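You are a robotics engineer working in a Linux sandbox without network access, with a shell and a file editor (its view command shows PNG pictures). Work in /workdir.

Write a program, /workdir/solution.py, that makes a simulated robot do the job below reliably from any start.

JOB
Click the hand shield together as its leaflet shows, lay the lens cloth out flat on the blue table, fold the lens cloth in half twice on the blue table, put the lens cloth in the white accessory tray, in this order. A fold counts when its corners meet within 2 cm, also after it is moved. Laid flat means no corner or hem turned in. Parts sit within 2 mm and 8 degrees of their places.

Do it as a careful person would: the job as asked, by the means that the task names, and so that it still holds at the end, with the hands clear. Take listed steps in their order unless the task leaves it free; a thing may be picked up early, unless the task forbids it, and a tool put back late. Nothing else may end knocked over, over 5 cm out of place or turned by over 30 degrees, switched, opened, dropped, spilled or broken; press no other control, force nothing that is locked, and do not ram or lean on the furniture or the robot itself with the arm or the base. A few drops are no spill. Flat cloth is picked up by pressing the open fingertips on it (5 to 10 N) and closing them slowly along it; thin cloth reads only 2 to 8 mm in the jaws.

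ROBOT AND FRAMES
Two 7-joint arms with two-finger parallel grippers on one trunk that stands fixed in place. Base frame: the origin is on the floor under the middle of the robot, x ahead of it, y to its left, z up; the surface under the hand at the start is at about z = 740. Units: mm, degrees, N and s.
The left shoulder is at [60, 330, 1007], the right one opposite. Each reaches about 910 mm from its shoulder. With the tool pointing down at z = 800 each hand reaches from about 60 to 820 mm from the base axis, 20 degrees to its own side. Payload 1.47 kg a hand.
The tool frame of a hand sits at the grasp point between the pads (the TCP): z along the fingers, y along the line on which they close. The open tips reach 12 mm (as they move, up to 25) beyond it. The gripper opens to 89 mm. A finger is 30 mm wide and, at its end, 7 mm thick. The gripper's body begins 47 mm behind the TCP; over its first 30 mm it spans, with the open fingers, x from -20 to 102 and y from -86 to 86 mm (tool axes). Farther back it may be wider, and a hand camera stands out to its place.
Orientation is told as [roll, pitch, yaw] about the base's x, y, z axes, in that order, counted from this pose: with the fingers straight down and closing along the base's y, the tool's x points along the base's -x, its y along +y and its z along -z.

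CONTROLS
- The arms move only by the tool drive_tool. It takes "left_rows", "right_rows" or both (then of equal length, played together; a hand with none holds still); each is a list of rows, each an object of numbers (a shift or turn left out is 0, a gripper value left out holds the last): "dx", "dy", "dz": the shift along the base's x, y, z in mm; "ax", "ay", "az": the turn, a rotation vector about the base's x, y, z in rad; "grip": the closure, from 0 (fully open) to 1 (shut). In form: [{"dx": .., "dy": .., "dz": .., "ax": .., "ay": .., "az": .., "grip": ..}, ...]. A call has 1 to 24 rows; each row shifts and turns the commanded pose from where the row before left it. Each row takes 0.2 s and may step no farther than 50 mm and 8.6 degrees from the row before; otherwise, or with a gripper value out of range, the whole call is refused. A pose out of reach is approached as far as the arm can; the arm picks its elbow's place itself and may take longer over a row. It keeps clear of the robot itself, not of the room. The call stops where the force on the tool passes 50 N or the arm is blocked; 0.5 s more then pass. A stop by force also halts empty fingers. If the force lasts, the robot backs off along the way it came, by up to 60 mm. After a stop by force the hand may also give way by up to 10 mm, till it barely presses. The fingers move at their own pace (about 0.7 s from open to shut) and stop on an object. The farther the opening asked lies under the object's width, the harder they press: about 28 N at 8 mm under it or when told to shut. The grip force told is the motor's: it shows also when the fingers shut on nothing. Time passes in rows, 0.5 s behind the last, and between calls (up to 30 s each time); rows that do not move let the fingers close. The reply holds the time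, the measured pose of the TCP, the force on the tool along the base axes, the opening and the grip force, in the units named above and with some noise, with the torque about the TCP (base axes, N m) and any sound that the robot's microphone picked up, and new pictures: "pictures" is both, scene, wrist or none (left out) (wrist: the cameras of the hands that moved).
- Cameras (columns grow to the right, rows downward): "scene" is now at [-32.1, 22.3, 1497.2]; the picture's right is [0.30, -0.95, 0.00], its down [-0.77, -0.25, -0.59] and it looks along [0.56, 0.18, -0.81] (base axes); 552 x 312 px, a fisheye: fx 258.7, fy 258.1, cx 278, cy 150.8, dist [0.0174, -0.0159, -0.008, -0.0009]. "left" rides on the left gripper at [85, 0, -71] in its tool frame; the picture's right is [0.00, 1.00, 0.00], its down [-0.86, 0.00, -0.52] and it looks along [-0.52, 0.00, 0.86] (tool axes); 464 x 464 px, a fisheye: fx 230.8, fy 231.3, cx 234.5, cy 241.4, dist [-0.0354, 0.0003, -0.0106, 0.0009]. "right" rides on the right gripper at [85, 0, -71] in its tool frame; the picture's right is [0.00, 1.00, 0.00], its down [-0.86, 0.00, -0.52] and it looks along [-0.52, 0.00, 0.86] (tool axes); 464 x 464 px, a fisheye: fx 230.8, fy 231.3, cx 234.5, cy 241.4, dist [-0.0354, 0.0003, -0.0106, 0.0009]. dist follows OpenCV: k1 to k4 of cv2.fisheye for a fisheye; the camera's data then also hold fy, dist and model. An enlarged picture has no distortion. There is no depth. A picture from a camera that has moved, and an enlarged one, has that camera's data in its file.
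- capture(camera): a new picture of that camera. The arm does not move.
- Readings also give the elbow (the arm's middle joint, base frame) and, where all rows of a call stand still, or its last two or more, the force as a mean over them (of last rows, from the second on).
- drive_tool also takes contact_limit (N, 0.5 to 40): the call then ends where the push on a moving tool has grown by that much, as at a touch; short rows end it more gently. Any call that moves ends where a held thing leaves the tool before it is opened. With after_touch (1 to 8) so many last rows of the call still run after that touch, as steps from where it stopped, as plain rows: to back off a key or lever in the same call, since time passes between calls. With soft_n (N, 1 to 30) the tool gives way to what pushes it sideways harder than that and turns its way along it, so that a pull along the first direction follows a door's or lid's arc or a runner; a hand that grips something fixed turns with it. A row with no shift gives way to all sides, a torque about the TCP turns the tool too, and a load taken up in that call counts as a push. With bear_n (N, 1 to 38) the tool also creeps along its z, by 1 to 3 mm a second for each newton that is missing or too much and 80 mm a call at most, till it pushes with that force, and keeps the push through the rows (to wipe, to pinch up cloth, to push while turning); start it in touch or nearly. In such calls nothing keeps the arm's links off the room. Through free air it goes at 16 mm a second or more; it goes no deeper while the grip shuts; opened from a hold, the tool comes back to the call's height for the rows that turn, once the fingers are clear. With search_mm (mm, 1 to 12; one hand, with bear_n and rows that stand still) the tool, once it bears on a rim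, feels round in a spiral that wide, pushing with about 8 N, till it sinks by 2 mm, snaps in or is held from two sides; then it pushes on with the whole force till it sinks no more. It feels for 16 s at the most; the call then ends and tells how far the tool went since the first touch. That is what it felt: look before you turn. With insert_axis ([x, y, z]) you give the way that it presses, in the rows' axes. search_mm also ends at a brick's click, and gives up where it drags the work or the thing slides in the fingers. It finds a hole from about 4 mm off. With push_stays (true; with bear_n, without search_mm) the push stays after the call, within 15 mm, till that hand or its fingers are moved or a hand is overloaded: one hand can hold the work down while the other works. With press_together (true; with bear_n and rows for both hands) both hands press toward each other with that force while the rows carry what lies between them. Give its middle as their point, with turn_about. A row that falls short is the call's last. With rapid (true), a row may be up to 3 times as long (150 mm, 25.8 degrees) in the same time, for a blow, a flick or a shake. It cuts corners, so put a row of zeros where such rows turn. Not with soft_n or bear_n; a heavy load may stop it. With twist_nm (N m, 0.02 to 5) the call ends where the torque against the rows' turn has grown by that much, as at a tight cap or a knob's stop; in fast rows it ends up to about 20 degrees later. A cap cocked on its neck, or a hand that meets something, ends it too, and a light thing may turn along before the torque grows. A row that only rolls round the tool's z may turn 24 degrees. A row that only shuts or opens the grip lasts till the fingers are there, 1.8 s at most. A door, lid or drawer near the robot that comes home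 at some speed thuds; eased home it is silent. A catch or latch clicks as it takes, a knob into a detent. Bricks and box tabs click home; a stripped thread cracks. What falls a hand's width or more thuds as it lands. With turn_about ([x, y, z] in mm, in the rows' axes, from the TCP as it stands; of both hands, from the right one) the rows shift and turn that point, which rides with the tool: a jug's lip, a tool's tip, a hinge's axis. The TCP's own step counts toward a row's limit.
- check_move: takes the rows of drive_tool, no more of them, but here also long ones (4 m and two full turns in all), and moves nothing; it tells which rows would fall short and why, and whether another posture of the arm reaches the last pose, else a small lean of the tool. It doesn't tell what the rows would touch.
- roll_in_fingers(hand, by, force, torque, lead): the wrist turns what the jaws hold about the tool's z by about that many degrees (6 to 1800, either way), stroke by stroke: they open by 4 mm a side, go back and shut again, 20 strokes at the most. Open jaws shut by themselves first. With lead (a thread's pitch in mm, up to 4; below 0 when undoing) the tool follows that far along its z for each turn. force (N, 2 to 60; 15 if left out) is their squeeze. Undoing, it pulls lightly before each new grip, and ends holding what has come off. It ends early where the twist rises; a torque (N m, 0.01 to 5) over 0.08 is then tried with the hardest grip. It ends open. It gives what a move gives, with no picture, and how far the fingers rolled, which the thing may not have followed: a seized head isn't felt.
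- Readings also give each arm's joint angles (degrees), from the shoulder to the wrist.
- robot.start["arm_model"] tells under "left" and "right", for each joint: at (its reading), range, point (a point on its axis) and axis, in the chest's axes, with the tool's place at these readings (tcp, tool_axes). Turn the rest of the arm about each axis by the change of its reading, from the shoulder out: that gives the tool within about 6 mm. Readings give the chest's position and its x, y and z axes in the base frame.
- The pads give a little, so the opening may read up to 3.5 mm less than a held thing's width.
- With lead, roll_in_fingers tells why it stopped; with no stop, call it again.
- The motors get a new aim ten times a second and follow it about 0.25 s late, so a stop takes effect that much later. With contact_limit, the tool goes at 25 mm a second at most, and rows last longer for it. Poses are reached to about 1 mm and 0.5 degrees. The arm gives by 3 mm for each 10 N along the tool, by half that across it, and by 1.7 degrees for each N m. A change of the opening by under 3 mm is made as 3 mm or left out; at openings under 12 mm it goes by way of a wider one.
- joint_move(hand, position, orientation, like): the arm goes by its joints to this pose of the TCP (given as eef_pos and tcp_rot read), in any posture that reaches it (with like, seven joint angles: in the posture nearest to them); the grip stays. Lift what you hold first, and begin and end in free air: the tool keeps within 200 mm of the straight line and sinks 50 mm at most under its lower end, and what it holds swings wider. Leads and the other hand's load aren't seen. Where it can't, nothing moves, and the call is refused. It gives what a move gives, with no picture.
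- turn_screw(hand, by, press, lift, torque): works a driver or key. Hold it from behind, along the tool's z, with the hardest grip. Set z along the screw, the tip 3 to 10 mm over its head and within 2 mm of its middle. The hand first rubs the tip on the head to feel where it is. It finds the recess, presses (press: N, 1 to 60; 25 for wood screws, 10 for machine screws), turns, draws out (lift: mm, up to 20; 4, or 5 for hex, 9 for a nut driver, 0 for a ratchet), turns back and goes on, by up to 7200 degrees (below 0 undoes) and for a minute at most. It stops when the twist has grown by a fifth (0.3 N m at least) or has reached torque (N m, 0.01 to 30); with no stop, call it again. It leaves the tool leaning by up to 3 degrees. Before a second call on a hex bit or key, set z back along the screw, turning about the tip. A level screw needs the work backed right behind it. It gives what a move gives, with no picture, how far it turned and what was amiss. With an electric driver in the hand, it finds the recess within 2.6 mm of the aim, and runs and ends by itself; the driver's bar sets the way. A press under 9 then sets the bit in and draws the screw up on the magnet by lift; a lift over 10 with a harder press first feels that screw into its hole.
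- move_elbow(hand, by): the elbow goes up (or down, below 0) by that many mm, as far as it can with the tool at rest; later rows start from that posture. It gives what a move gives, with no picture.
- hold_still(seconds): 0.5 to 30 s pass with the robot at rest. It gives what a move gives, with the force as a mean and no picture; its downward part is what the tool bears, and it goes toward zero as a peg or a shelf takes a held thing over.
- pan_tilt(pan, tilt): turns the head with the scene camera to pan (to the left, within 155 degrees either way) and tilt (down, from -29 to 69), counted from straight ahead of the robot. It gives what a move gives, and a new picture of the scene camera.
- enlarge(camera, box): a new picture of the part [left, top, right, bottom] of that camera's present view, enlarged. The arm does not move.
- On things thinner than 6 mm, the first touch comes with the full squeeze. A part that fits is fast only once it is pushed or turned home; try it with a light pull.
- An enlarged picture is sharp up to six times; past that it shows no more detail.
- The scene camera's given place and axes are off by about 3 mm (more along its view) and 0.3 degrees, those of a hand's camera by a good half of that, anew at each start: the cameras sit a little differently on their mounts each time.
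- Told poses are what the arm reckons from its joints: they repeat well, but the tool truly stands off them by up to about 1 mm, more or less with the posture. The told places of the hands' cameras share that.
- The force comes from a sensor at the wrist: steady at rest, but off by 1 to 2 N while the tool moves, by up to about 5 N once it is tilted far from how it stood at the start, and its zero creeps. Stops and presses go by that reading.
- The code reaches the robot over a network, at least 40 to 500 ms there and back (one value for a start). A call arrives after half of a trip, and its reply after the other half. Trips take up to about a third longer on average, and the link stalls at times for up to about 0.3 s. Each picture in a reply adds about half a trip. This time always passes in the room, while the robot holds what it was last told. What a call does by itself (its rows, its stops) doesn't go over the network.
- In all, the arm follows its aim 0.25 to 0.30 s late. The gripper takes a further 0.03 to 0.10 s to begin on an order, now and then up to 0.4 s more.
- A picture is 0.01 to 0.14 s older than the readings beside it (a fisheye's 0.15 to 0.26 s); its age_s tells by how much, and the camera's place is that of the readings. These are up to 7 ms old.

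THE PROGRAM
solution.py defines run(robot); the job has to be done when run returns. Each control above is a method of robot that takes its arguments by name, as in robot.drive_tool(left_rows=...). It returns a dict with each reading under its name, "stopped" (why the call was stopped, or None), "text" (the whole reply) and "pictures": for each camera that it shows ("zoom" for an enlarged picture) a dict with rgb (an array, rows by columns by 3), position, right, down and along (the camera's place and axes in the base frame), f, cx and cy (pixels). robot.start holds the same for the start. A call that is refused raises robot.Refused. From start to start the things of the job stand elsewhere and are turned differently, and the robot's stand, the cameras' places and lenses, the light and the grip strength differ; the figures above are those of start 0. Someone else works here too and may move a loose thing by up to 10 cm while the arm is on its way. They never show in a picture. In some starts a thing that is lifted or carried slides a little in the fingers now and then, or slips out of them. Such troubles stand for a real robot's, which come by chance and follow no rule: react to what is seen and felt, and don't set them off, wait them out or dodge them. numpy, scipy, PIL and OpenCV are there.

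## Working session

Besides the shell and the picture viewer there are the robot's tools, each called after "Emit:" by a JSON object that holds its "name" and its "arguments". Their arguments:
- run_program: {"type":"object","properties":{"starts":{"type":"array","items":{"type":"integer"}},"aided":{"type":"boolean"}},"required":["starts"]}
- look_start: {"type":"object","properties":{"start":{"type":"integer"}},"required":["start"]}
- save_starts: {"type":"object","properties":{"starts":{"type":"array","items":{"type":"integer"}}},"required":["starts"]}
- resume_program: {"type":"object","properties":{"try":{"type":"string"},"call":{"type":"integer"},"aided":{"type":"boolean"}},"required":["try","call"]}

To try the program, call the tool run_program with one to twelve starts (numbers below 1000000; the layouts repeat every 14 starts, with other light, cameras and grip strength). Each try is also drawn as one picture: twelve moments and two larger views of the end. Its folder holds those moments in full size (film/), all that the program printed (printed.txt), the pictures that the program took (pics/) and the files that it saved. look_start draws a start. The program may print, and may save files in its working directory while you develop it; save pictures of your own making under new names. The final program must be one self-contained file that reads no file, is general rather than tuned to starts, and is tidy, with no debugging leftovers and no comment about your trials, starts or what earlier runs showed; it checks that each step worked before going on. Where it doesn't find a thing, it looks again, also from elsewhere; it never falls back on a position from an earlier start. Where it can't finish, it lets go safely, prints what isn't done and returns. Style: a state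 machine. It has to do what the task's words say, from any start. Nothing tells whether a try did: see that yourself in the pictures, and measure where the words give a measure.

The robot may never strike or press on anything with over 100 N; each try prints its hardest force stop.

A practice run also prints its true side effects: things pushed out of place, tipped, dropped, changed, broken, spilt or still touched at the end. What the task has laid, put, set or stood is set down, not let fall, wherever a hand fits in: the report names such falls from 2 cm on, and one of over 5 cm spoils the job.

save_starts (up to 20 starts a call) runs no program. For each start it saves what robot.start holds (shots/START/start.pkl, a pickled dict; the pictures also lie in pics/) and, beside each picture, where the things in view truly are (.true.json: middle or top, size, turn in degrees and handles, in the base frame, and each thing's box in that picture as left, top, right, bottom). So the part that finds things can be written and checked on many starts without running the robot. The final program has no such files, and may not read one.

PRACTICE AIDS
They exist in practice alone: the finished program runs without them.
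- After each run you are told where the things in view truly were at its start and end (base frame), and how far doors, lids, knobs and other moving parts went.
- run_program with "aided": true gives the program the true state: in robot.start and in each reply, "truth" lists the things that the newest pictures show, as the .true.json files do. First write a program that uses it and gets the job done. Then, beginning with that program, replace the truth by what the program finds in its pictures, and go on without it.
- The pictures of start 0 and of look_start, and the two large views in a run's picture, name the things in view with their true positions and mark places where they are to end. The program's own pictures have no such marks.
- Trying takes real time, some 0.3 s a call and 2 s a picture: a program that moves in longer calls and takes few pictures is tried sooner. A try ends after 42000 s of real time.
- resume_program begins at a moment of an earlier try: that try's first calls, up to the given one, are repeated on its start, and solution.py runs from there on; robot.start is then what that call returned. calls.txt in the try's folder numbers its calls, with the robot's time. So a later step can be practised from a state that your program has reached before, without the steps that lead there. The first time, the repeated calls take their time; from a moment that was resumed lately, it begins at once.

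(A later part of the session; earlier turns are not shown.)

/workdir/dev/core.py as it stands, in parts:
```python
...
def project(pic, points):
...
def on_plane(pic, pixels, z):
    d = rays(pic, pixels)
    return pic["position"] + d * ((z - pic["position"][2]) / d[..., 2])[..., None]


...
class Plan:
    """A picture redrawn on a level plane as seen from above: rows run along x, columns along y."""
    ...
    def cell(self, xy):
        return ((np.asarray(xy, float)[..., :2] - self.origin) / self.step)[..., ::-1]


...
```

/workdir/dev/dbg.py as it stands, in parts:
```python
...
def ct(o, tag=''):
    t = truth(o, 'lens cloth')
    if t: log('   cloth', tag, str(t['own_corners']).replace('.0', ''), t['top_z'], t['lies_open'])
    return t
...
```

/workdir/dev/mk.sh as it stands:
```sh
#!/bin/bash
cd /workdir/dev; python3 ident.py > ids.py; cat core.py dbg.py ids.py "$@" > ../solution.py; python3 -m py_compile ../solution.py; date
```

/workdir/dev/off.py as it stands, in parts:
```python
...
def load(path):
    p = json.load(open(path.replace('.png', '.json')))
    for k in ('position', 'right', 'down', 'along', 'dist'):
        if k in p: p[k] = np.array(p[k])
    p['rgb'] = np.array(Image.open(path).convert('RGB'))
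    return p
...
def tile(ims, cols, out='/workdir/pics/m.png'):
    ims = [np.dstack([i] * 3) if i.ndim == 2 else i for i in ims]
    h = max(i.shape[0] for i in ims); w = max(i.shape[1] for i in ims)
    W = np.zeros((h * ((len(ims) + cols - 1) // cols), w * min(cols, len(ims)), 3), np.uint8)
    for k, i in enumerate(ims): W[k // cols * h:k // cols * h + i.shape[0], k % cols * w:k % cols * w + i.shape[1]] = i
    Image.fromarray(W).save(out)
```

Emit:
{"name": "run_program", "arguments": {"starts": [0,1,2,3,4,5,6,7,8,9,10,11], "aided": true}}

```text
start 0: the program crashed; ended at 81 s after 39 calls; force stops 0; side effects: hs tray was pushed out of place; hs cloth is still touched; picture: runs/011_start0/film.png
truly, at the start (base frame, mm): clear cover glass middle [640.0, 12.0, 759.0], turned -90.0 degrees; dark green filter glass middle [560.0, 12.0, 759.0], turned -90.0 degrees; clear cover glass middle [480.0, 12.0, 759.0], turned -90.0 degrees; yellow glass retainer middle [360.0, -14.0, 756.0], turned 65.0 degrees; black shield grip middle [346.0, 214.0, 762.0], turned 180.0 degrees; lens cloth middle [489.0, 511.0, 760.0], its own corners [[486.0, 614.0, 741.0], [547.0, 531.0, 741.0], [427.0, 400.0, 741.0], [446.0, 423.0, 780.0]], 22% lying open; blue table top [670.0, 490.0, 740.0], turned -90.0 degrees; white accessory tray top [519.0, 743.0, 744.0], turned -71.0 degrees; short kitting board middle [520.0, 130.0, 749.0], turned -90.0 degrees; hand shield middle [554.0, 208.0, 766.0], turned -90.0 degrees
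truly, at the end (base frame, mm): clear cover glass middle [640.0, 12.0, 759.0], turned -90.0 degrees; dark green filter glass middle [560.0, 12.0, 759.0], turned -90.0 degrees; clear cover glass middle [480.0, 12.0, 759.0], turned -90.0 degrees; yellow glass retainer middle [360.0, -14.0, 756.0], turned 65.0 degrees; black shield grip middle [346.0, 214.0, 762.0], turned 180.0 degrees; lens cloth middle [238.0, 389.0, 693.0], its own corners [[291.0, 460.0, 543.0], [287.0, 332.0, 632.0], [225.0, 371.0, 864.0], [282.0, 369.0, 643.0]], 11% lying open; blue table top [670.0, 490.0, 740.0], turned -90.0 degrees; white accessory tray top [520.0, 830.0, 744.0], turned -89.0 degrees; hand shield middle [554.0, 208.0, 766.0], turned -90.0 degrees; short kitting board middle [520.0, 130.0, 749.0], turned -90.0 degrees
Traceback (most recent call last):
  File "solution.py", line 693, in run
    pinch_corner(rig, L, d, inward, 180 + wrap(bearing(inward) - 180, 180) , 'D')
    ~~~~~~~~~~~~^^^^^^^^^^^^^^^^^^^^^^^^^^^^^^^^^^^^^^^^^^^^^^^^^^^^^^^^^^^^^^^^^
  File "solution.py", line 501, in pinch_corner
    hover(arm, tip + 28 * inward, yaw, opening)
    ~~~~~^^^^^^^^^^^^^^^^^^^^^^^^^^^^^^^^^^^^^^
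  File "solution.py", line 478, in hover
    arm.travel(P + (h + 20) * UP, R); arm.move(P + h * UP, R, opening)
    ~~~~~~~~~~^^^^^^^^^^^^^^^^^^^^^^
  File "solution.py", line 260, in travel
    self.rig.note(self.rig.robot.joint_move(hand=self.name, position=[float(v) for v in position],
                  ~~~~~~~~~~~~~~~~~~~~~~~~~^^^^^^^^^^^^^^^^^^^^^^^^^^^^^^^^^^^^^^^^^^^^^^^^^^^^^^^
Refused: it found no way there; nothing moved

start 1: the program ran to its end; ended at 235 s after 147 calls; force stops 0; side effects: hs tray was pushed out of place; picture: runs/011_start1/film.png
truly, at the start (base frame, mm): clear cover glass middle [690.0, -138.0, 759.0], turned -90.0 degrees; dark green filter glass middle [610.0, -138.0, 759.0], turned -90.0 degrees; clear cover glass middle [530.0, -138.0, 759.0], turned -90.0 degrees; yellow glass retainer middle [432.0, -171.0, 756.0], turned -151.0 degrees; black shield grip middle [434.0, 55.0, 771.0], turned 0.0 degrees; lens cloth middle [617.0, 288.0, 759.0], its own corners [[638.0, 390.0, 741.0], [673.0, 302.0, 743.0], [537.0, 215.0, 741.0], [530.0, 226.0, 741.0]], 24% lying open; blue table top [720.0, 340.0, 740.0], turned -90.0 degrees; white accessory tray top [570.0, 580.0, 744.0], turned -77.0 degrees; short kitting board middle [570.0, -20.0, 749.0], turned -90.0 degrees; shield leaflet middle [858.0, 281.0, 873.0], turned -88.0 degrees; white accessory tray middle [570.0, 580.0, 755.0], turned -77.0 degrees; hand shield middle [604.0, 58.0, 766.0], turned -90.0 degrees
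truly, at the end (base frame, mm): clear cover glass middle [690.0, -138.0, 759.0], turned -90.0 degrees; dark green filter glass middle [610.0, -138.0, 759.0], turned -90.0 degrees; clear cover glass middle [530.0, -138.0, 759.0], turned -90.0 degrees; yellow glass retainer middle [432.0, -171.0, 756.0], turned -151.0 degrees; black shield grip middle [434.0, 55.0, 771.0], turned 0.0 degrees; lens cloth middle [587.0, 391.0, 752.0], its own corners [[450.0, 442.0, 741.0], [669.0, 312.0, 741.0], [563.0, 427.0, 743.0], [590.0, 347.0, 744.0]], 30% lying open; blue table top [720.0, 340.0, 740.0], turned -90.0 degrees; white accessory tray top [570.0, 675.0, 744.0], turned -89.0 degrees; short kitting board middle [570.0, -20.0, 749.0], turned -90.0 degrees; hand shield middle [604.0, 58.0, 766.0], turned -90.0 degrees; white accessory tray middle [570.0, 675.0, 755.0], turned -89.0 degrees; shield leaflet middle [858.0, 281.0, 873.0], turned -88.0 degrees

start 2: the program crashed; ended at 40 s after 23 calls; force stops 1, the hardest at 50 N; side effects: hs tray was pushed out of place; hs cloth is still touched; picture: runs/011_start2/film.png
truly, at the start (base frame, mm): clear cover glass middle [640.0, 12.0, 759.0], turned -90.0 degrees; dark green filter glass middle [560.0, 12.0, 759.0], turned -90.0 degrees; clear cover glass middle [480.0, 12.0, 759.0], turned -90.0 degrees; yellow glass retainer middle [383.0, -55.0, 756.0], turned 46.0 degrees; black shield grip middle [384.0, 205.0, 771.0], turned 0.0 degrees; lens cloth middle [461.0, 463.0, 760.0], its own corners [[434.0, 566.0, 741.0], [471.0, 438.0, 741.0], [422.0, 347.0, 741.0], [493.0, 382.0, 770.0]], 21% lying open; blue table top [670.0, 490.0, 740.0], turned -90.0 degrees; white accessory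 tray top [500.0, 763.0, 744.0], turned -86.0 degrees; short kitting board middle [520.0, 130.0, 749.0], turned -90.0 degrees; hand shield middle [554.0, 208.0, 766.0], turned -90.0 degrees
truly, at the end (base frame, mm): clear cover glass middle [640.0, 12.0, 759.0], turned -90.0 degrees; dark green filter glass middle [560.0, 12.0, 759.0], turned -90.0 degrees; clear cover glass middle [480.0, 12.0, 759.0], turned -90.0 degrees; yellow glass retainer middle [383.0, -55.0, 756.0], turned 46.0 degrees; black shield grip middle [384.0, 205.0, 771.0], turned 0.0 degrees; lens cloth middle [560.0, 540.0, 785.0], its own corners [[403.0, 463.0, 741.0], [572.0, 440.0, 741.0], [614.0, 573.0, 935.0], [526.0, 589.0, 741.0]], 33% lying open; blue table top [670.0, 490.0, 740.0], turned -90.0 degrees; white accessory tray top [499.0, 826.0, 744.0], turned -90.0 degrees; shield leaflet middle [815.0, 456.0, 873.0], turned -87.0 degrees; hand shield middle [553.0, 208.0, 766.0], turned -90.0 degrees; short kitting board middle [520.0, 130.0, 749.0], turned -90.0 degrees; white accessory tray middle [499.0, 826.0, 755.0], turned -90.0 degrees; orange t-shirt middle [857.0, 858.0, 784.0], its own corners (two of the hem, then the upper outer ends) [[763.0, 850.0, 743.0], [867.0, 877.0, 742.0], [776.0, 729.0, 752.0], [788.0, 917.0, 741.0]], the middle of its top edge [967.0, 826.0, 744.0], 12% lying open
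Traceback (most recent call last):
  File "solution.py", line 685, in run
    C.kite(shape)
    ~~~~~~^^^^^^^
  File "solution.py", line 571, in kite
    pinch_corner(rig, R, tail, shape.inward(tail), self.ry, 'A')
    ~~~~~~~~~~~~^^^^^^^^^^^^^^^^^^^^^^^^^^^^^^^^^^^^^^^^^^^^^^^^
  File "solution.py", line 501, in pinch_corner
    hover(arm, tip + 28 * inward, yaw, opening)
    ~~~~~^^^^^^^^^^^^^^^^^^^^^^^^^^^^^^^^^^^^^^
  File "solution.py", line 478, in hover
    arm.travel(P + (h + 20) * UP, R); arm.move(P + h * UP, R, opening)
    ~~~~~~~~~~^^^^^^^^^^^^^^^^^^^^^^
  File "solution.py", line 260, in travel
    self.rig.note(self.rig.robot.joint_move(hand=self.name, position=[float(v) for v in position],
                  ~~~~~~~~~~~~~~~~~~~~~~~~~^^^^^^^^^^^^^^^^^^^^^^^^^^^^^^^^^^^^^^^^^^^^^^^^^^^^^^^
Refused: it found no way there; nothing moved

start 3: the program ran to its end; ended at 347 s after 181 calls; force stops 0; side effects: hs tray was pushed out of place; picture: runs/011_start3/film.png
truly, at the start (base frame, mm): clear cover glass middle [640.0, 12.0, 759.0], turned -90.0 degrees; dark green filter glass middle [560.0, 12.0, 759.0], turned -90.0 degrees; clear cover glass middle [480.0, 12.0, 759.0], turned -90.0 degrees; yellow glass retainer middle [374.0, -32.0, 756.0], turned -180.0 degrees; black shield grip middle [384.0, 205.0, 771.0], turned 0.0 degrees; lens cloth middle [537.0, 446.0, 756.0], its own corners [[516.0, 540.0, 741.0], [587.0, 472.0, 741.0], [502.0, 330.0, 750.0], [447.0, 358.0, 741.0]], 27% lying open; blue table top [670.0, 490.0, 740.0], turned -90.0 degrees; white accessory tray top [560.0, 733.0, 744.0], turned -90.0 degrees; short kitting board middle [520.0, 130.0, 749.0], turned -90.0 degrees; hand shield middle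 [553.0, 208.0, 766.0], turned -90.0 degrees; shield leaflet middle [821.0, 439.0, 873.0], turned -86.0 degrees; white accessory tray middle [560.0, 733.0, 755.0], turned -90.0 degrees
truly, at the end (base frame, mm): clear cover glass middle [640.0, 12.0, 759.0], turned -90.0 degrees; dark green filter glass middle [560.0, 12.0, 759.0], turned -90.0 degrees; clear cover glass middle [480.0, 12.0, 759.0], turned -90.0 degrees; yellow glass retainer middle [374.0, -32.0, 756.0], turned -180.0 degrees; black shield grip middle [384.0, 205.0, 771.0], turned 0.0 degrees; lens cloth middle [464.0, 508.0, 750.0], its own corners [[535.0, 526.0, 764.0], [398.0, 504.0, 743.0], [452.0, 456.0, 746.0], [504.0, 471.0, 742.0]], 24% lying open; blue table top [670.0, 490.0, 740.0], turned -90.0 degrees; white accessory tray top [561.0, 828.0, 744.0], turned -90.0 degrees; short kitting board middle [520.0, 130.0, 749.0], turned -90.0 degrees; hand shield middle [562.0, 201.0, 766.0], turned -90.0 degrees; white accessory tray middle [561.0, 828.0, 755.0], turned -90.0 degrees; shield leaflet middle [821.0, 439.0, 873.0], turned -86.0 degrees

start 4: the program ran to its end; ended at 279 s after 171 calls; force stops 0; side effects: hs tray was pushed out of place; picture: runs/011_start4/film.png
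truly, at the start (base frame, mm): clear cover glass middle [690.0, -138.0, 759.0], turned -90.0 degrees; dark green filter glass middle [610.0, -138.0, 759.0], turned -90.0 degrees; clear cover glass middle [530.0, -138.0, 759.0], turned -90.0 degrees; yellow glass retainer middle [412.0, -225.0, 753.0], turned 81.0 degrees; black shield grip middle [434.0, 55.0, 771.0], turned 0.0 degrees; lens cloth middle [524.0, 328.0, 759.0], its own corners [[500.0, 421.0, 741.0], [573.0, 345.0, 741.0], [487.0, 219.0, 741.0], [482.0, 248.0, 741.0]], 19% lying open; blue table top [720.0, 340.0, 740.0], turned -90.0 degrees; white accessory tray top [551.0, 582.0, 744.0], turned -72.0 degrees; hand shield middle [604.0, 58.0, 766.0], turned -90.0 degrees; short kitting board middle [570.0, -20.0, 749.0], turned -90.0 degrees; shield leaflet middle [902.0, 272.0, 873.0], turned -93.0 degrees
truly, at the end (base frame, mm): clear cover glass middle [690.0, -138.0, 759.0], turned -90.0 degrees; dark green filter glass middle [610.0, -138.0, 759.0], turned -90.0 degrees; clear cover glass middle [530.0, -138.0, 759.0], turned -90.0 degrees; yellow glass retainer middle [412.0, -225.0, 753.0], turned 81.0 degrees; black shield grip middle [434.0, 55.0, 771.0], turned 0.0 degrees; lens cloth middle [484.0, 493.0, 751.0], its own corners [[446.0, 453.0, 747.0], [421.0, 551.0, 750.0], [546.0, 443.0, 745.0], [531.0, 460.0, 746.0]], 19% lying open; blue table top [720.0, 340.0, 740.0], turned -90.0 degrees; white accessory tray top [553.0, 678.0, 744.0], turned -89.0 degrees; short kitting board middle [570.0, -20.0, 749.0], turned -90.0 degrees; hand shield middle [604.0, 58.0, 766.0], turned -90.0 degrees; white accessory tray middle [553.0, 678.0, 755.0], turned -89.0 degrees

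start 5: the program ran to its end; ended at 244 s after 124 calls; force stops 0; side effects: hs tray was pushed out of place; picture: runs/011_start5/film.png
truly, at the start (base frame, mm): clear cover glass middle [690.0, -138.0, 759.0], turned -90.0 degrees; dark green filter glass middle [610.0, -138.0, 759.0], turned -90.0 degrees; clear cover glass middle [530.0, -138.0, 759.0], turned -90.0 degrees; yellow glass retainer middle [419.0, -192.0, 756.0], turned 33.0 degrees; black shield grip middle [434.0, 55.0, 771.0], turned 0.0 degrees; lens cloth middle [566.0, 354.0, 757.0], its own corners [[563.0, 451.0, 741.0], [623.0, 362.0, 742.0], [509.0, 255.0, 741.0], [557.0, 278.0, 760.0]], 20% lying open; blue table top [720.0, 340.0, 740.0], turned -90.0 degrees; white accessory tray top [503.0, 583.0, 744.0], turned -95.0 degrees; short kitting board middle [570.0, -20.0, 749.0], turned -90.0 degrees; hand shield middle [604.0, 58.0, 766.0], turned -90.0 degrees; white accessory tray middle [503.0, 583.0, 755.0], turned -95.0 degrees
truly, at the end (base frame, mm): clear cover glass middle [690.0, -138.0, 759.0], turned -90.0 degrees; dark green filter glass middle [610.0, -138.0, 759.0], turned -90.0 degrees; clear cover glass middle [530.0, -138.0, 759.0], turned -90.0 degrees; yellow glass retainer middle [419.0, -192.0, 756.0], turned 33.0 degrees; black shield grip middle [434.0, 55.0, 771.0], turned 0.0 degrees; lens cloth middle [583.0, 391.0, 752.0], its own corners [[497.0, 440.0, 747.0], [546.0, 368.0, 741.0], [618.0, 445.0, 741.0], [638.0, 297.0, 755.0]], 29% lying open; blue table top [720.0, 340.0, 740.0], turned -90.0 degrees; white accessory tray top [504.0, 670.0, 744.0], turned -91.0 degrees; short kitting board middle [570.0, -20.0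, 749.0], turned -90.0 degrees; hand shield middle [604.0, 58.0, 766.0], turned -90.0 degrees; white accessory tray middle [504.0, 670.0, 755.0], turned -91.0 degrees; shield leaflet middle [885.0, 332.0, 873.0], turned -99.0 degrees

start 6: the program crashed; ended at 152 s after 81 calls; force stops 0; side effects: hs cloth is still touched; picture: runs/011_start6/film.png
truly, at the start (base frame, mm): clear cover glass middle [640.0, 12.0, 759.0], turned -90.0 degrees; dark green filter glass middle [560.0, 12.0, 759.0], turned -90.0 degrees; clear cover glass middle [480.0, 12.0, 759.0], turned -90.0 degrees; yellow glass retainer middle [393.0, -8.0, 756.0], turned -116.0 degrees; black shield grip middle [384.0, 205.0, 771.0], turned 0.0 degrees; lens cloth middle [473.0, 495.0, 757.0], its own corners [[467.0, 591.0, 741.0], [525.0, 494.0, 741.0], [419.0, 394.0, 741.0], [456.0, 422.0, 752.0]], 17% lying open; blue table top [670.0, 490.0, 740.0], turned -90.0 degrees; white accessory tray top [501.0, 779.0, 744.0], turned -111.0 degrees; short kitting board middle [520.0, 130.0, 749.0], turned -90.0 degrees; hand shield middle [554.0, 208.0, 766.0], turned -90.0 degrees
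truly, at the end (base frame, mm): clear cover glass middle [640.0, 12.0, 759.0], turned -90.0 degrees; dark green filter glass middle [560.0, 12.0, 759.0], turned -90.0 degrees; clear cover glass middle [480.0, 12.0, 759.0], turned -90.0 degrees; yellow glass retainer middle [393.0, -8.0, 756.0], turned -116.0 degrees; black shield grip middle [384.0, 205.0, 771.0], turned 0.0 degrees; lens cloth middle [402.0, 452.0, 766.0], its own corners [[487.0, 613.0, 742.0], [514.0, 331.0, 751.0], [360.0, 340.0, 878.0], [311.0, 540.0, 741.0]], 52% lying open; blue table top [670.0, 490.0, 740.0], turned -90.0 degrees; white accessory tray top [502.0, 825.0, 744.0], turned -94.0 degrees; hand shield middle [554.0, 208.0, 766.0], turned -90.0 degrees; white accessory tray middle [502.0, 825.0, 755.0], turned -94.0 degrees; short kitting board middle [520.0, 130.0, 749.0], turned -90.0 degrees; shield leaflet middle [817.0, 388.0, 873.0], turned -90.0 degrees
Traceback (most recent call last):
  File "solution.py", line 703, in run
    C.fold_one(shape); C.park_right()
    ~~~~~~~~~~^^^^^^^
  File "solution.py", line 635, in fold_one
    self.holding()
    ~~~~~~~~~~~~^^
  File "solution.py", line 551, in holding
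    if min(self.L.opening, self.R.opening) < 0.5: raise Trouble('slipped')
                                                  ^^^^^^^^^^^^^^^^^^^^^^^^
<run_path>.Trouble: slipped

start 7: the program ran to its end; ended at 259 s after 134 calls; force stops 0; side effects: hs tray was pushed out of place; picture: runs/011_start7/film.png
truly, at the start (base frame, mm): clear cover glass middle [690.0, -188.0, 759.0], turned -90.0 degrees; dark green filter glass middle [610.0, -188.0, 759.0], turned -90.0 degrees; clear cover glass middle [530.0, -188.0, 759.0], turned -90.0 degrees; yellow glass retainer middle [446.0, -244.0, 756.0], turned 113.0 degrees; black shield grip middle [434.0, 5.0, 771.0], turned 0.0 degrees; lens cloth middle [575.0, 262.0, 760.0], its own corners [[566.0, 359.0, 741.0], [634.0, 281.0, 743.0], [538.0, 159.0, 741.0], [574.0, 181.0, 760.0]], 19% lying open; blue table top [720.0, 290.0, 740.0], turned -90.0 degrees; white accessory tray top [634.0, 535.0, 744.0], turned -92.0 degrees; short kitting board middle [570.0, -70.0, 749.0], turned -90.0 degrees; hand shield middle [604.0, 8.0, 766.0], turned -90.0 degrees
truly, at the end (base frame, mm): clear cover glass middle [690.0, -188.0, 759.0], turned -90.0 degrees; dark green filter glass middle [610.0, -188.0, 759.0], turned -90.0 degrees; clear cover glass middle [530.0, -188.0, 759.0], turned -90.0 degrees; yellow glass retainer middle [446.0, -244.0, 756.0], turned 113.0 degrees; black shield grip middle [434.0, 5.0, 771.0], turned 0.0 degrees; lens cloth middle [569.0, 272.0, 742.0], its own corners [[725.0, 160.0, 768.0], [690.0, 431.0, 746.0], [398.0, 391.0, 743.0], [462.0, 125.0, 750.0]], 92% lying open; blue table top [720.0, 290.0, 740.0], turned -90.0 degrees; white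 accessory tray top [634.0, 627.0, 744.0], turned -91.0 degrees; short kitting board middle [570.0, -70.0, 749.0], turned -90.0 degrees; hand shield middle [604.0, 8.0, 766.0], turned -90.0 degrees; white accessory tray middle [634.0, 627.0, 755.0], turned -91.0 degrees

start 8: the program crashed; ended at 200 s after 124 calls; force stops 2, the hardest at 75 N; side effects: hs tray was pushed out of place; picture: runs/011_start8/film.png
truly, at the start (base frame, mm): clear cover glass middle [690.0, -138.0, 759.0], turned -90.0 degrees; dark green filter glass middle [610.0, -138.0, 759.0], turned -90.0 degrees; clear cover glass middle [530.0, -138.0, 759.0], turned -90.0 degrees; yellow glass retainer middle [448.0, -138.0, 756.0], turned -90.0 degrees; black shield grip middle [434.0, 55.0, 771.0], turned 0.0 degrees; lens cloth middle [574.0, 271.0, 760.0], its own corners [[549.0, 383.0, 741.0], [624.0, 298.0, 742.0], [525.0, 169.0, 755.0], [575.0, 186.0, 791.0]], 21% lying open; blue table top [720.0, 340.0, 740.0], turned -90.0 degrees; white accessory tray top [552.0, 615.0, 744.0], turned -71.0 degrees; short kitting board middle [570.0, -20.0, 749.0], turned -90.0 degrees; hand shield middle [604.0, 58.0, 766.0], turned -90.0 degrees
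truly, at the end (base frame, mm): clear cover glass middle [690.0, -138.0, 759.0], turned -90.0 degrees; dark green filter glass middle [610.0, -138.0, 759.0], turned -90.0 degrees; clear cover glass middle [530.0, -138.0, 759.0], turned -90.0 degrees; yellow glass retainer middle [448.0, -138.0, 756.0], turned -90.0 degrees; black shield grip middle [434.0, 55.0, 771.0], turned 0.0 degrees; lens cloth middle [606.0, 306.0, 744.0], its own corners [[652.0, 174.0, 756.0], [659.0, 422.0, 754.0], [470.0, 452.0, 741.0], [475.0, 174.0, 743.0]], 76% lying open; blue table top [720.0, 340.0, 740.0], turned -90.0 degrees; white accessory tray top [553.0, 679.0, 744.0], turned -89.0 degrees; hand shield middle [603.0, 40.0, 766.0], turned -95.0 degrees; short kitting board middle [570.0, -20.0, 749.0], turned -90.0 degrees; white accessory tray middle [553.0, 679.0, 755.0], turned -89.0 degrees; shield leaflet middle [873.0, 232.0, 873.0], turned -88.0 degrees
Traceback (most recent call last):
  File "solution.py", line 700, in run
    C.take_near(shape, 'lay'); C.lay_back(); C.park_right()
    ~~~~~~~~~~~^^^^^^^^^^^^^^
  File "solution.py", line 603, in take_near
    pinch_corner(rig, R, b, shape.inward(b), self.ry, tag + 'R')
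    ~~~~~~~~~~~~^^^^^^^^^^^^^^^^^^^^^^^^^^^^^^^^^^^^^^^^^^^^^^^^
  File "solution.py", line 508, in pinch_corner
    raise Trouble('pinch')
<run_path>.Trouble: pinch

start 9: the program ran to its end; ended at 116 s after 61 calls; force stops 0; side effects: hs tray was pushed out of place; picture: runs/011_start9/film.png
truly, at the start (base frame, mm): clear cover glass middle [640.0, 12.0, 759.0], turned -90.0 degrees; dark green filter glass middle [560.0, 12.0, 759.0], turned -90.0 degrees; clear cover glass middle [480.0, 12.0, 759.0], turned -90.0 degrees; yellow glass retainer middle [398.0, 12.0, 756.0], turned -90.0 degrees; black shield grip middle [384.0, 205.0, 771.0], turned 0.0 degrees; lens cloth middle [533.0, 503.0, 761.0], its own corners [[516.0, 611.0, 741.0], [579.0, 518.0, 742.0], [475.0, 407.0, 741.0], [559.0, 428.0, 747.0]], 20% lying open; blue table top [670.0, 490.0, 740.0], turned -90.0 degrees; white accessory tray top [500.0, 758.0, 744.0], turned -89.0 degrees; short kitting board middle [520.0, 130.0, 749.0], turned -90.0 degrees; hand shield middle [554.0, 208.0, 766.0], turned -90.0 degrees
truly, at the end (base frame, mm): clear cover glass middle [640.0, 12.0, 759.0], turned -90.0 degrees; dark green filter glass middle [560.0, 12.0, 759.0], turned -90.0 degrees; clear cover glass middle [480.0, 12.0, 759.0], turned -90.0 degrees; yellow glass retainer middle [398.0, 12.0, 756.0], turned -90.0 degrees; black shield grip middle [384.0, 205.0, 771.0], turned 0.0 degrees; lens cloth middle [626.0, 477.0, 747.0], its own corners [[625.0, 316.0, 754.0], [529.0, 361.0, 745.0], [570.0, 652.0, 741.0], [577.0, 580.0, 745.0]], 50% lying open; blue table top [670.0, 490.0, 740.0], turned -90.0 degrees; white accessory tray top [500.0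, 828.0, 744.0], turned -90.0 degrees; hand shield middle [554.0, 208.0, 766.0], turned -90.0 degrees; short kitting board middle [520.0, 130.0, 749.0], turned -90.0 degrees; white accessory tray middle [500.0, 828.0, 755.0], turned -90.0 degrees; shield leaflet middle [845.0, 476.0, 873.0], turned -97.0 degrees

start 10: the program crashed; ended at 89 s after 47 calls; force stops 0; side effects: hs cloth is still touched; picture: runs/011_start10/film.png
truly, at the start (base frame, mm): clear cover glass middle [640.0, 12.0, 759.0], turned -90.0 degrees; dark green filter glass middle [560.0, 12.0, 759.0], turned -90.0 degrees; clear cover glass middle [480.0, 12.0, 759.0], turned -90.0 degrees; yellow glass retainer middle [355.0, -69.0, 753.0], turned 83.0 degrees; black shield grip middle [374.0, 258.0, 764.0], turned 21.0 degrees; lens cloth middle [520.0, 543.0, 760.0], its own corners [[517.0, 641.0, 741.0], [579.0, 552.0, 741.0], [447.0, 447.0, 742.0], [474.0, 462.0, 744.0]], 26% lying open; blue table top [670.0, 490.0, 740.0], turned -90.0 degrees; white accessory tray top [512.0, 785.0, 744.0], turned -105.0 degrees; hand shield middle [554.0, 208.0, 766.0], turned -90.0 degrees; short kitting board middle [520.0, 130.0, 749.0], turned -90.0 degrees
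truly, at the end (base frame, mm): clear cover glass middle [640.0, 12.0, 759.0], turned -90.0 degrees; dark green filter glass middle [560.0, 12.0, 759.0], turned -90.0 degrees; clear cover glass middle [480.0, 12.0, 759.0], turned -90.0 degrees; yellow glass retainer middle [355.0, -69.0, 753.0], turned 83.0 degrees; black shield grip middle [374.0, 258.0, 764.0], turned 21.0 degrees; lens cloth middle [224.0, 426.0, 696.0], its own corners [[207.0, 383.0, 884.0], [248.0, 397.0, 629.0], [192.0, 405.0, 508.0], [263.0, 404.0, 630.0]], 10% lying open; blue table top [670.0, 490.0, 740.0], turned -90.0 degrees; white accessory tray top [512.0, 823.0, 744.0], turned -93.0 degrees; hand shield middle [554.0, 208.0, 766.0], turned -90.0 degrees; short kitting board middle [520.0, 130.0, 749.0], turned -90.0 degrees
Traceback (most recent call last):
  File "solution.py", line 693, in run
    pinch_corner(rig, L, d, inward, 180 + wrap(bearing(inward) - 180, 180) , 'D')
    ~~~~~~~~~~~~^^^^^^^^^^^^^^^^^^^^^^^^^^^^^^^^^^^^^^^^^^^^^^^^^^^^^^^^^^^^^^^^^
  File "solution.py", line 501, in pinch_corner
    hover(arm, tip + 28 * inward, yaw, opening)
    ~~~~~^^^^^^^^^^^^^^^^^^^^^^^^^^^^^^^^^^^^^^
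  File "solution.py", line 478, in hover
    arm.travel(P + (h + 20) * UP, R); arm.move(P + h * UP, R, opening)
    ~~~~~~~~~~^^^^^^^^^^^^^^^^^^^^^^
  File "solution.py", line 260, in travel
    self.rig.note(self.rig.robot.joint_move(hand=self.name, position=[float(v) for v in position],
                  ~~~~~~~~~~~~~~~~~~~~~~~~~^^^^^^^^^^^^^^^^^^^^^^^^^^^^^^^^^^^^^^^^^^^^^^^^^^^^^^^
Refused: it found no way there; nothing moved

start 11: the program ran to its end; ended at 209 s after 130 calls; force stops 1, the hardest at 52 N; side effects: hs tray was pushed out of place; picture: runs/011_start11/film.png
truly, at the start (base frame, mm): clear cover glass middle [690.0, -188.0, 759.0], turned -90.0 degrees; dark green filter glass middle [610.0, -188.0, 759.0], turned -90.0 degrees; clear cover glass middle [530.0, -188.0, 759.0], turned -90.0 degrees; yellow glass retainer middle [419.0, -261.0, 755.0], turned -126.0 degrees; black shield grip middle [434.0, 5.0, 771.0], turned 0.0 degrees; lens cloth middle [609.0, 289.0, 760.0], its own corners [[601.0, 386.0, 741.0], [653.0, 289.0, 742.0], [552.0, 202.0, 742.0], [566.0, 228.0, 778.0]], 18% lying open; blue table top [720.0, 290.0, 740.0], turned -90.0 degrees; white accessory tray top [596.0, 521.0, 744.0], turned -103.0 degrees; hand shield middle [604.0, 8.0, 766.0], turned -90.0 degrees; white accessory tray middle [596.0, 521.0, 755.0], turned -103.0 degrees; short kitting board middle [570.0, -70.0, 749.0], turned -90.0 degrees; shield leaflet middle [882.0, 244.0, 873.0], turned -96.0 degrees
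truly, at the end (base frame, mm): clear cover glass middle [690.0, -188.0, 759.0], turned -90.0 degrees; dark green filter glass middle [610.0, -188.0, 759.0], turned -90.0 degrees; clear cover glass middle [531.0, -194.0, 759.0], turned -88.0 degrees; yellow glass retainer middle [418.0, -261.0, 755.0], turned -125.0 degrees; black shield grip middle [434.0, 5.0, 771.0], turned 0.0 degrees; lens cloth middle [518.0, 244.0, 748.0], its own corners [[571.0, 293.0, 761.0], [539.0, 192.0, 773.0], [521.0, 190.0, 744.0], [570.0, 173.0, 741.0]], 23% lying open; blue table top [720.0, 290.0, 740.0], turned -90.0 degrees; white accessory tray top [597.0, 628.0, 744.0], turned -91.0 degrees; short kitting board middle [570.0, -70.0, 749.0], turned -90.0 degrees; hand shield middle [618.0, -27.0, 766.0], turned -79.0 degrees; white accessory tray middle [597.0, 628.0, 755.0], turned -91.0 degrees; shield leaflet middle [882.0, 244.0, 873.0], turned -96.0 degrees
```

```bash
cd /workdir; cat > dev/ov.py <<'E'
import sys; sys.path.insert(0,'/workdir/dev')
from off import *
import re
# ov.py pattern cols size dirs...
pat,cols,size=sys.argv[1],int(sys.argv[2]),int(sys.argv[3]); ims=[]
for d in sys.argv[4:]:
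    for f in sorted(glob.glob(f'/workdir/runs/{d}/over_*.pkl')):
        tag=f.split('over_')[1][:-4]
        if not re.search(pat,tag): continue
        pic,t,xy,half=pickle.load(open(f,'rb'))[:4]
        P=Plan(pic,xy,half+10,742,2*(half+10)/size); im=P.rgb[:size,:size].copy()
        if t:
            for k,c in enumerate(t['own_corners']):
                q=P.cell(on_plane(pic,project(pic,np.array(c,float)),742)); cv2.circle(im,tuple(int(v) for v in q),3,(255,0,0),1)
        cv2.putText(im,d.split('start')[1]+':'+tag+(' %.2f'%t['lies_open'] if t else ''),(2,12),0,.42,(255,255,255))
        ims.append(im)
tile(ims,cols)
E
for m in 0 1 2; do echo mode $m; cat runs/011_start*/log.txt | grep GRIP | awk -v m=$m '$3==m {printf "%s%d:%s/%s ", substr($2,1,1),$4,$5,$6}'; echo; done; python3 dev/ov.py 'spread|again|flat|fold|carried' 8 200 011_start{0,1,2,3,4,5,6,7,8,9,10,11}
```

```text
mode 0
l40:2.9/4.7 r32:3.2/4.2 l32:0.0/21.8 l40:3.0/27.7 r32:1.5/27.9 l32:1.9/27.8 l32:2.2/3.6 l40:2.2/5.2 r32:2.2/3.5 l32:1.9/28.2 r32:1.5/27.6 l32:0.0/22.2 l37:1.9/27.9 r32:1.9/28.1 l32:0.0/22.4 l37:1.9/4.4 l40:5.2/4.3 l44:1.9/8.5 l40:2.3/28.2 r32:2.3/28.1 l32:2.1/27.7 r32:2.1/27.3 l32:2.3/4.2 r32:3.2/3.0 l32:2.3/4.2 l40:2.3/5.8 r32:2.3/4.4 l32:0.0/22.5 l37:0.0/23.1 l42:0.0/23.2 l40:0.0/22.9 
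mode 1
l40:2.1/19.1 r32:0.8/21.2 r37:2.1/12.8 l32:2.1/20.3 r32:2.1/22.8 l32:0.0/5.2 l37:2.1/8.3 r32:2.1/26.3 l32:0.0/10.5 l37:2.1/9.9 l40:2.1/26.4 l44:2.5/23.5 l40:2.3/13.8 r32:2.1/11.8 l32:0.0/22.9 l37:0.0/22.7 l40:2.8/28.1 r32:0.0/3.8 r37:1.6/21.6 l32:0.0/0.0 l37:2.0/28.4 r32:0.0/13.0 r37:0.0/3.2 r42:2.0/21.1 l32:0.0/8.9 l37:0.0/0.1 l42:1.6/19.9 r32:1.6/27.9 l32:0.0/9.6 l37:1.6/22.0 l40:2.4/16.8 l70:4.0/17.2 l40:2.4/23.9 r32:2.0/9.1 l32:2.0/10.1 l32:2.0/10.5 l40:2.0/15.7 r32:1.5/10.0 l32:0.0/19.3 l37:0.0/0.0 l42:2.0/27.5 l32:1.1/22.3 
mode 2
l40:2.9/27.7 r32:1.6/27.5 l32:1.9/27.6 r32:1.9/28.0 l32:0.3/0.0 l37:1.9/28.1 r32:1.9/10.0 l32:1.9/27.6 l40:2.6/3.8 l44:0.0/20.9 l40:2.8/4.3 l40:2.8/6.7 r32:1.7/28.3 l32:1.7/27.0 r32:2.0/27.5 l32:2.0/4.6 r32:2.0/27.8 l32:2.0/27.6 l40:2.0/28.0 l44:2.5/27.5 l40:1.5/27.8 r32:2.5/2.9 l32:0.0/23.0 l37:0.0/22.2 l42:0.0/22.7 l40:2.1/3.6 r32:2.1/28.0 l32:1.1/28.0 r32:0.0/22.7 r37:0.0/20.6 r42:0.0/23.3 
```

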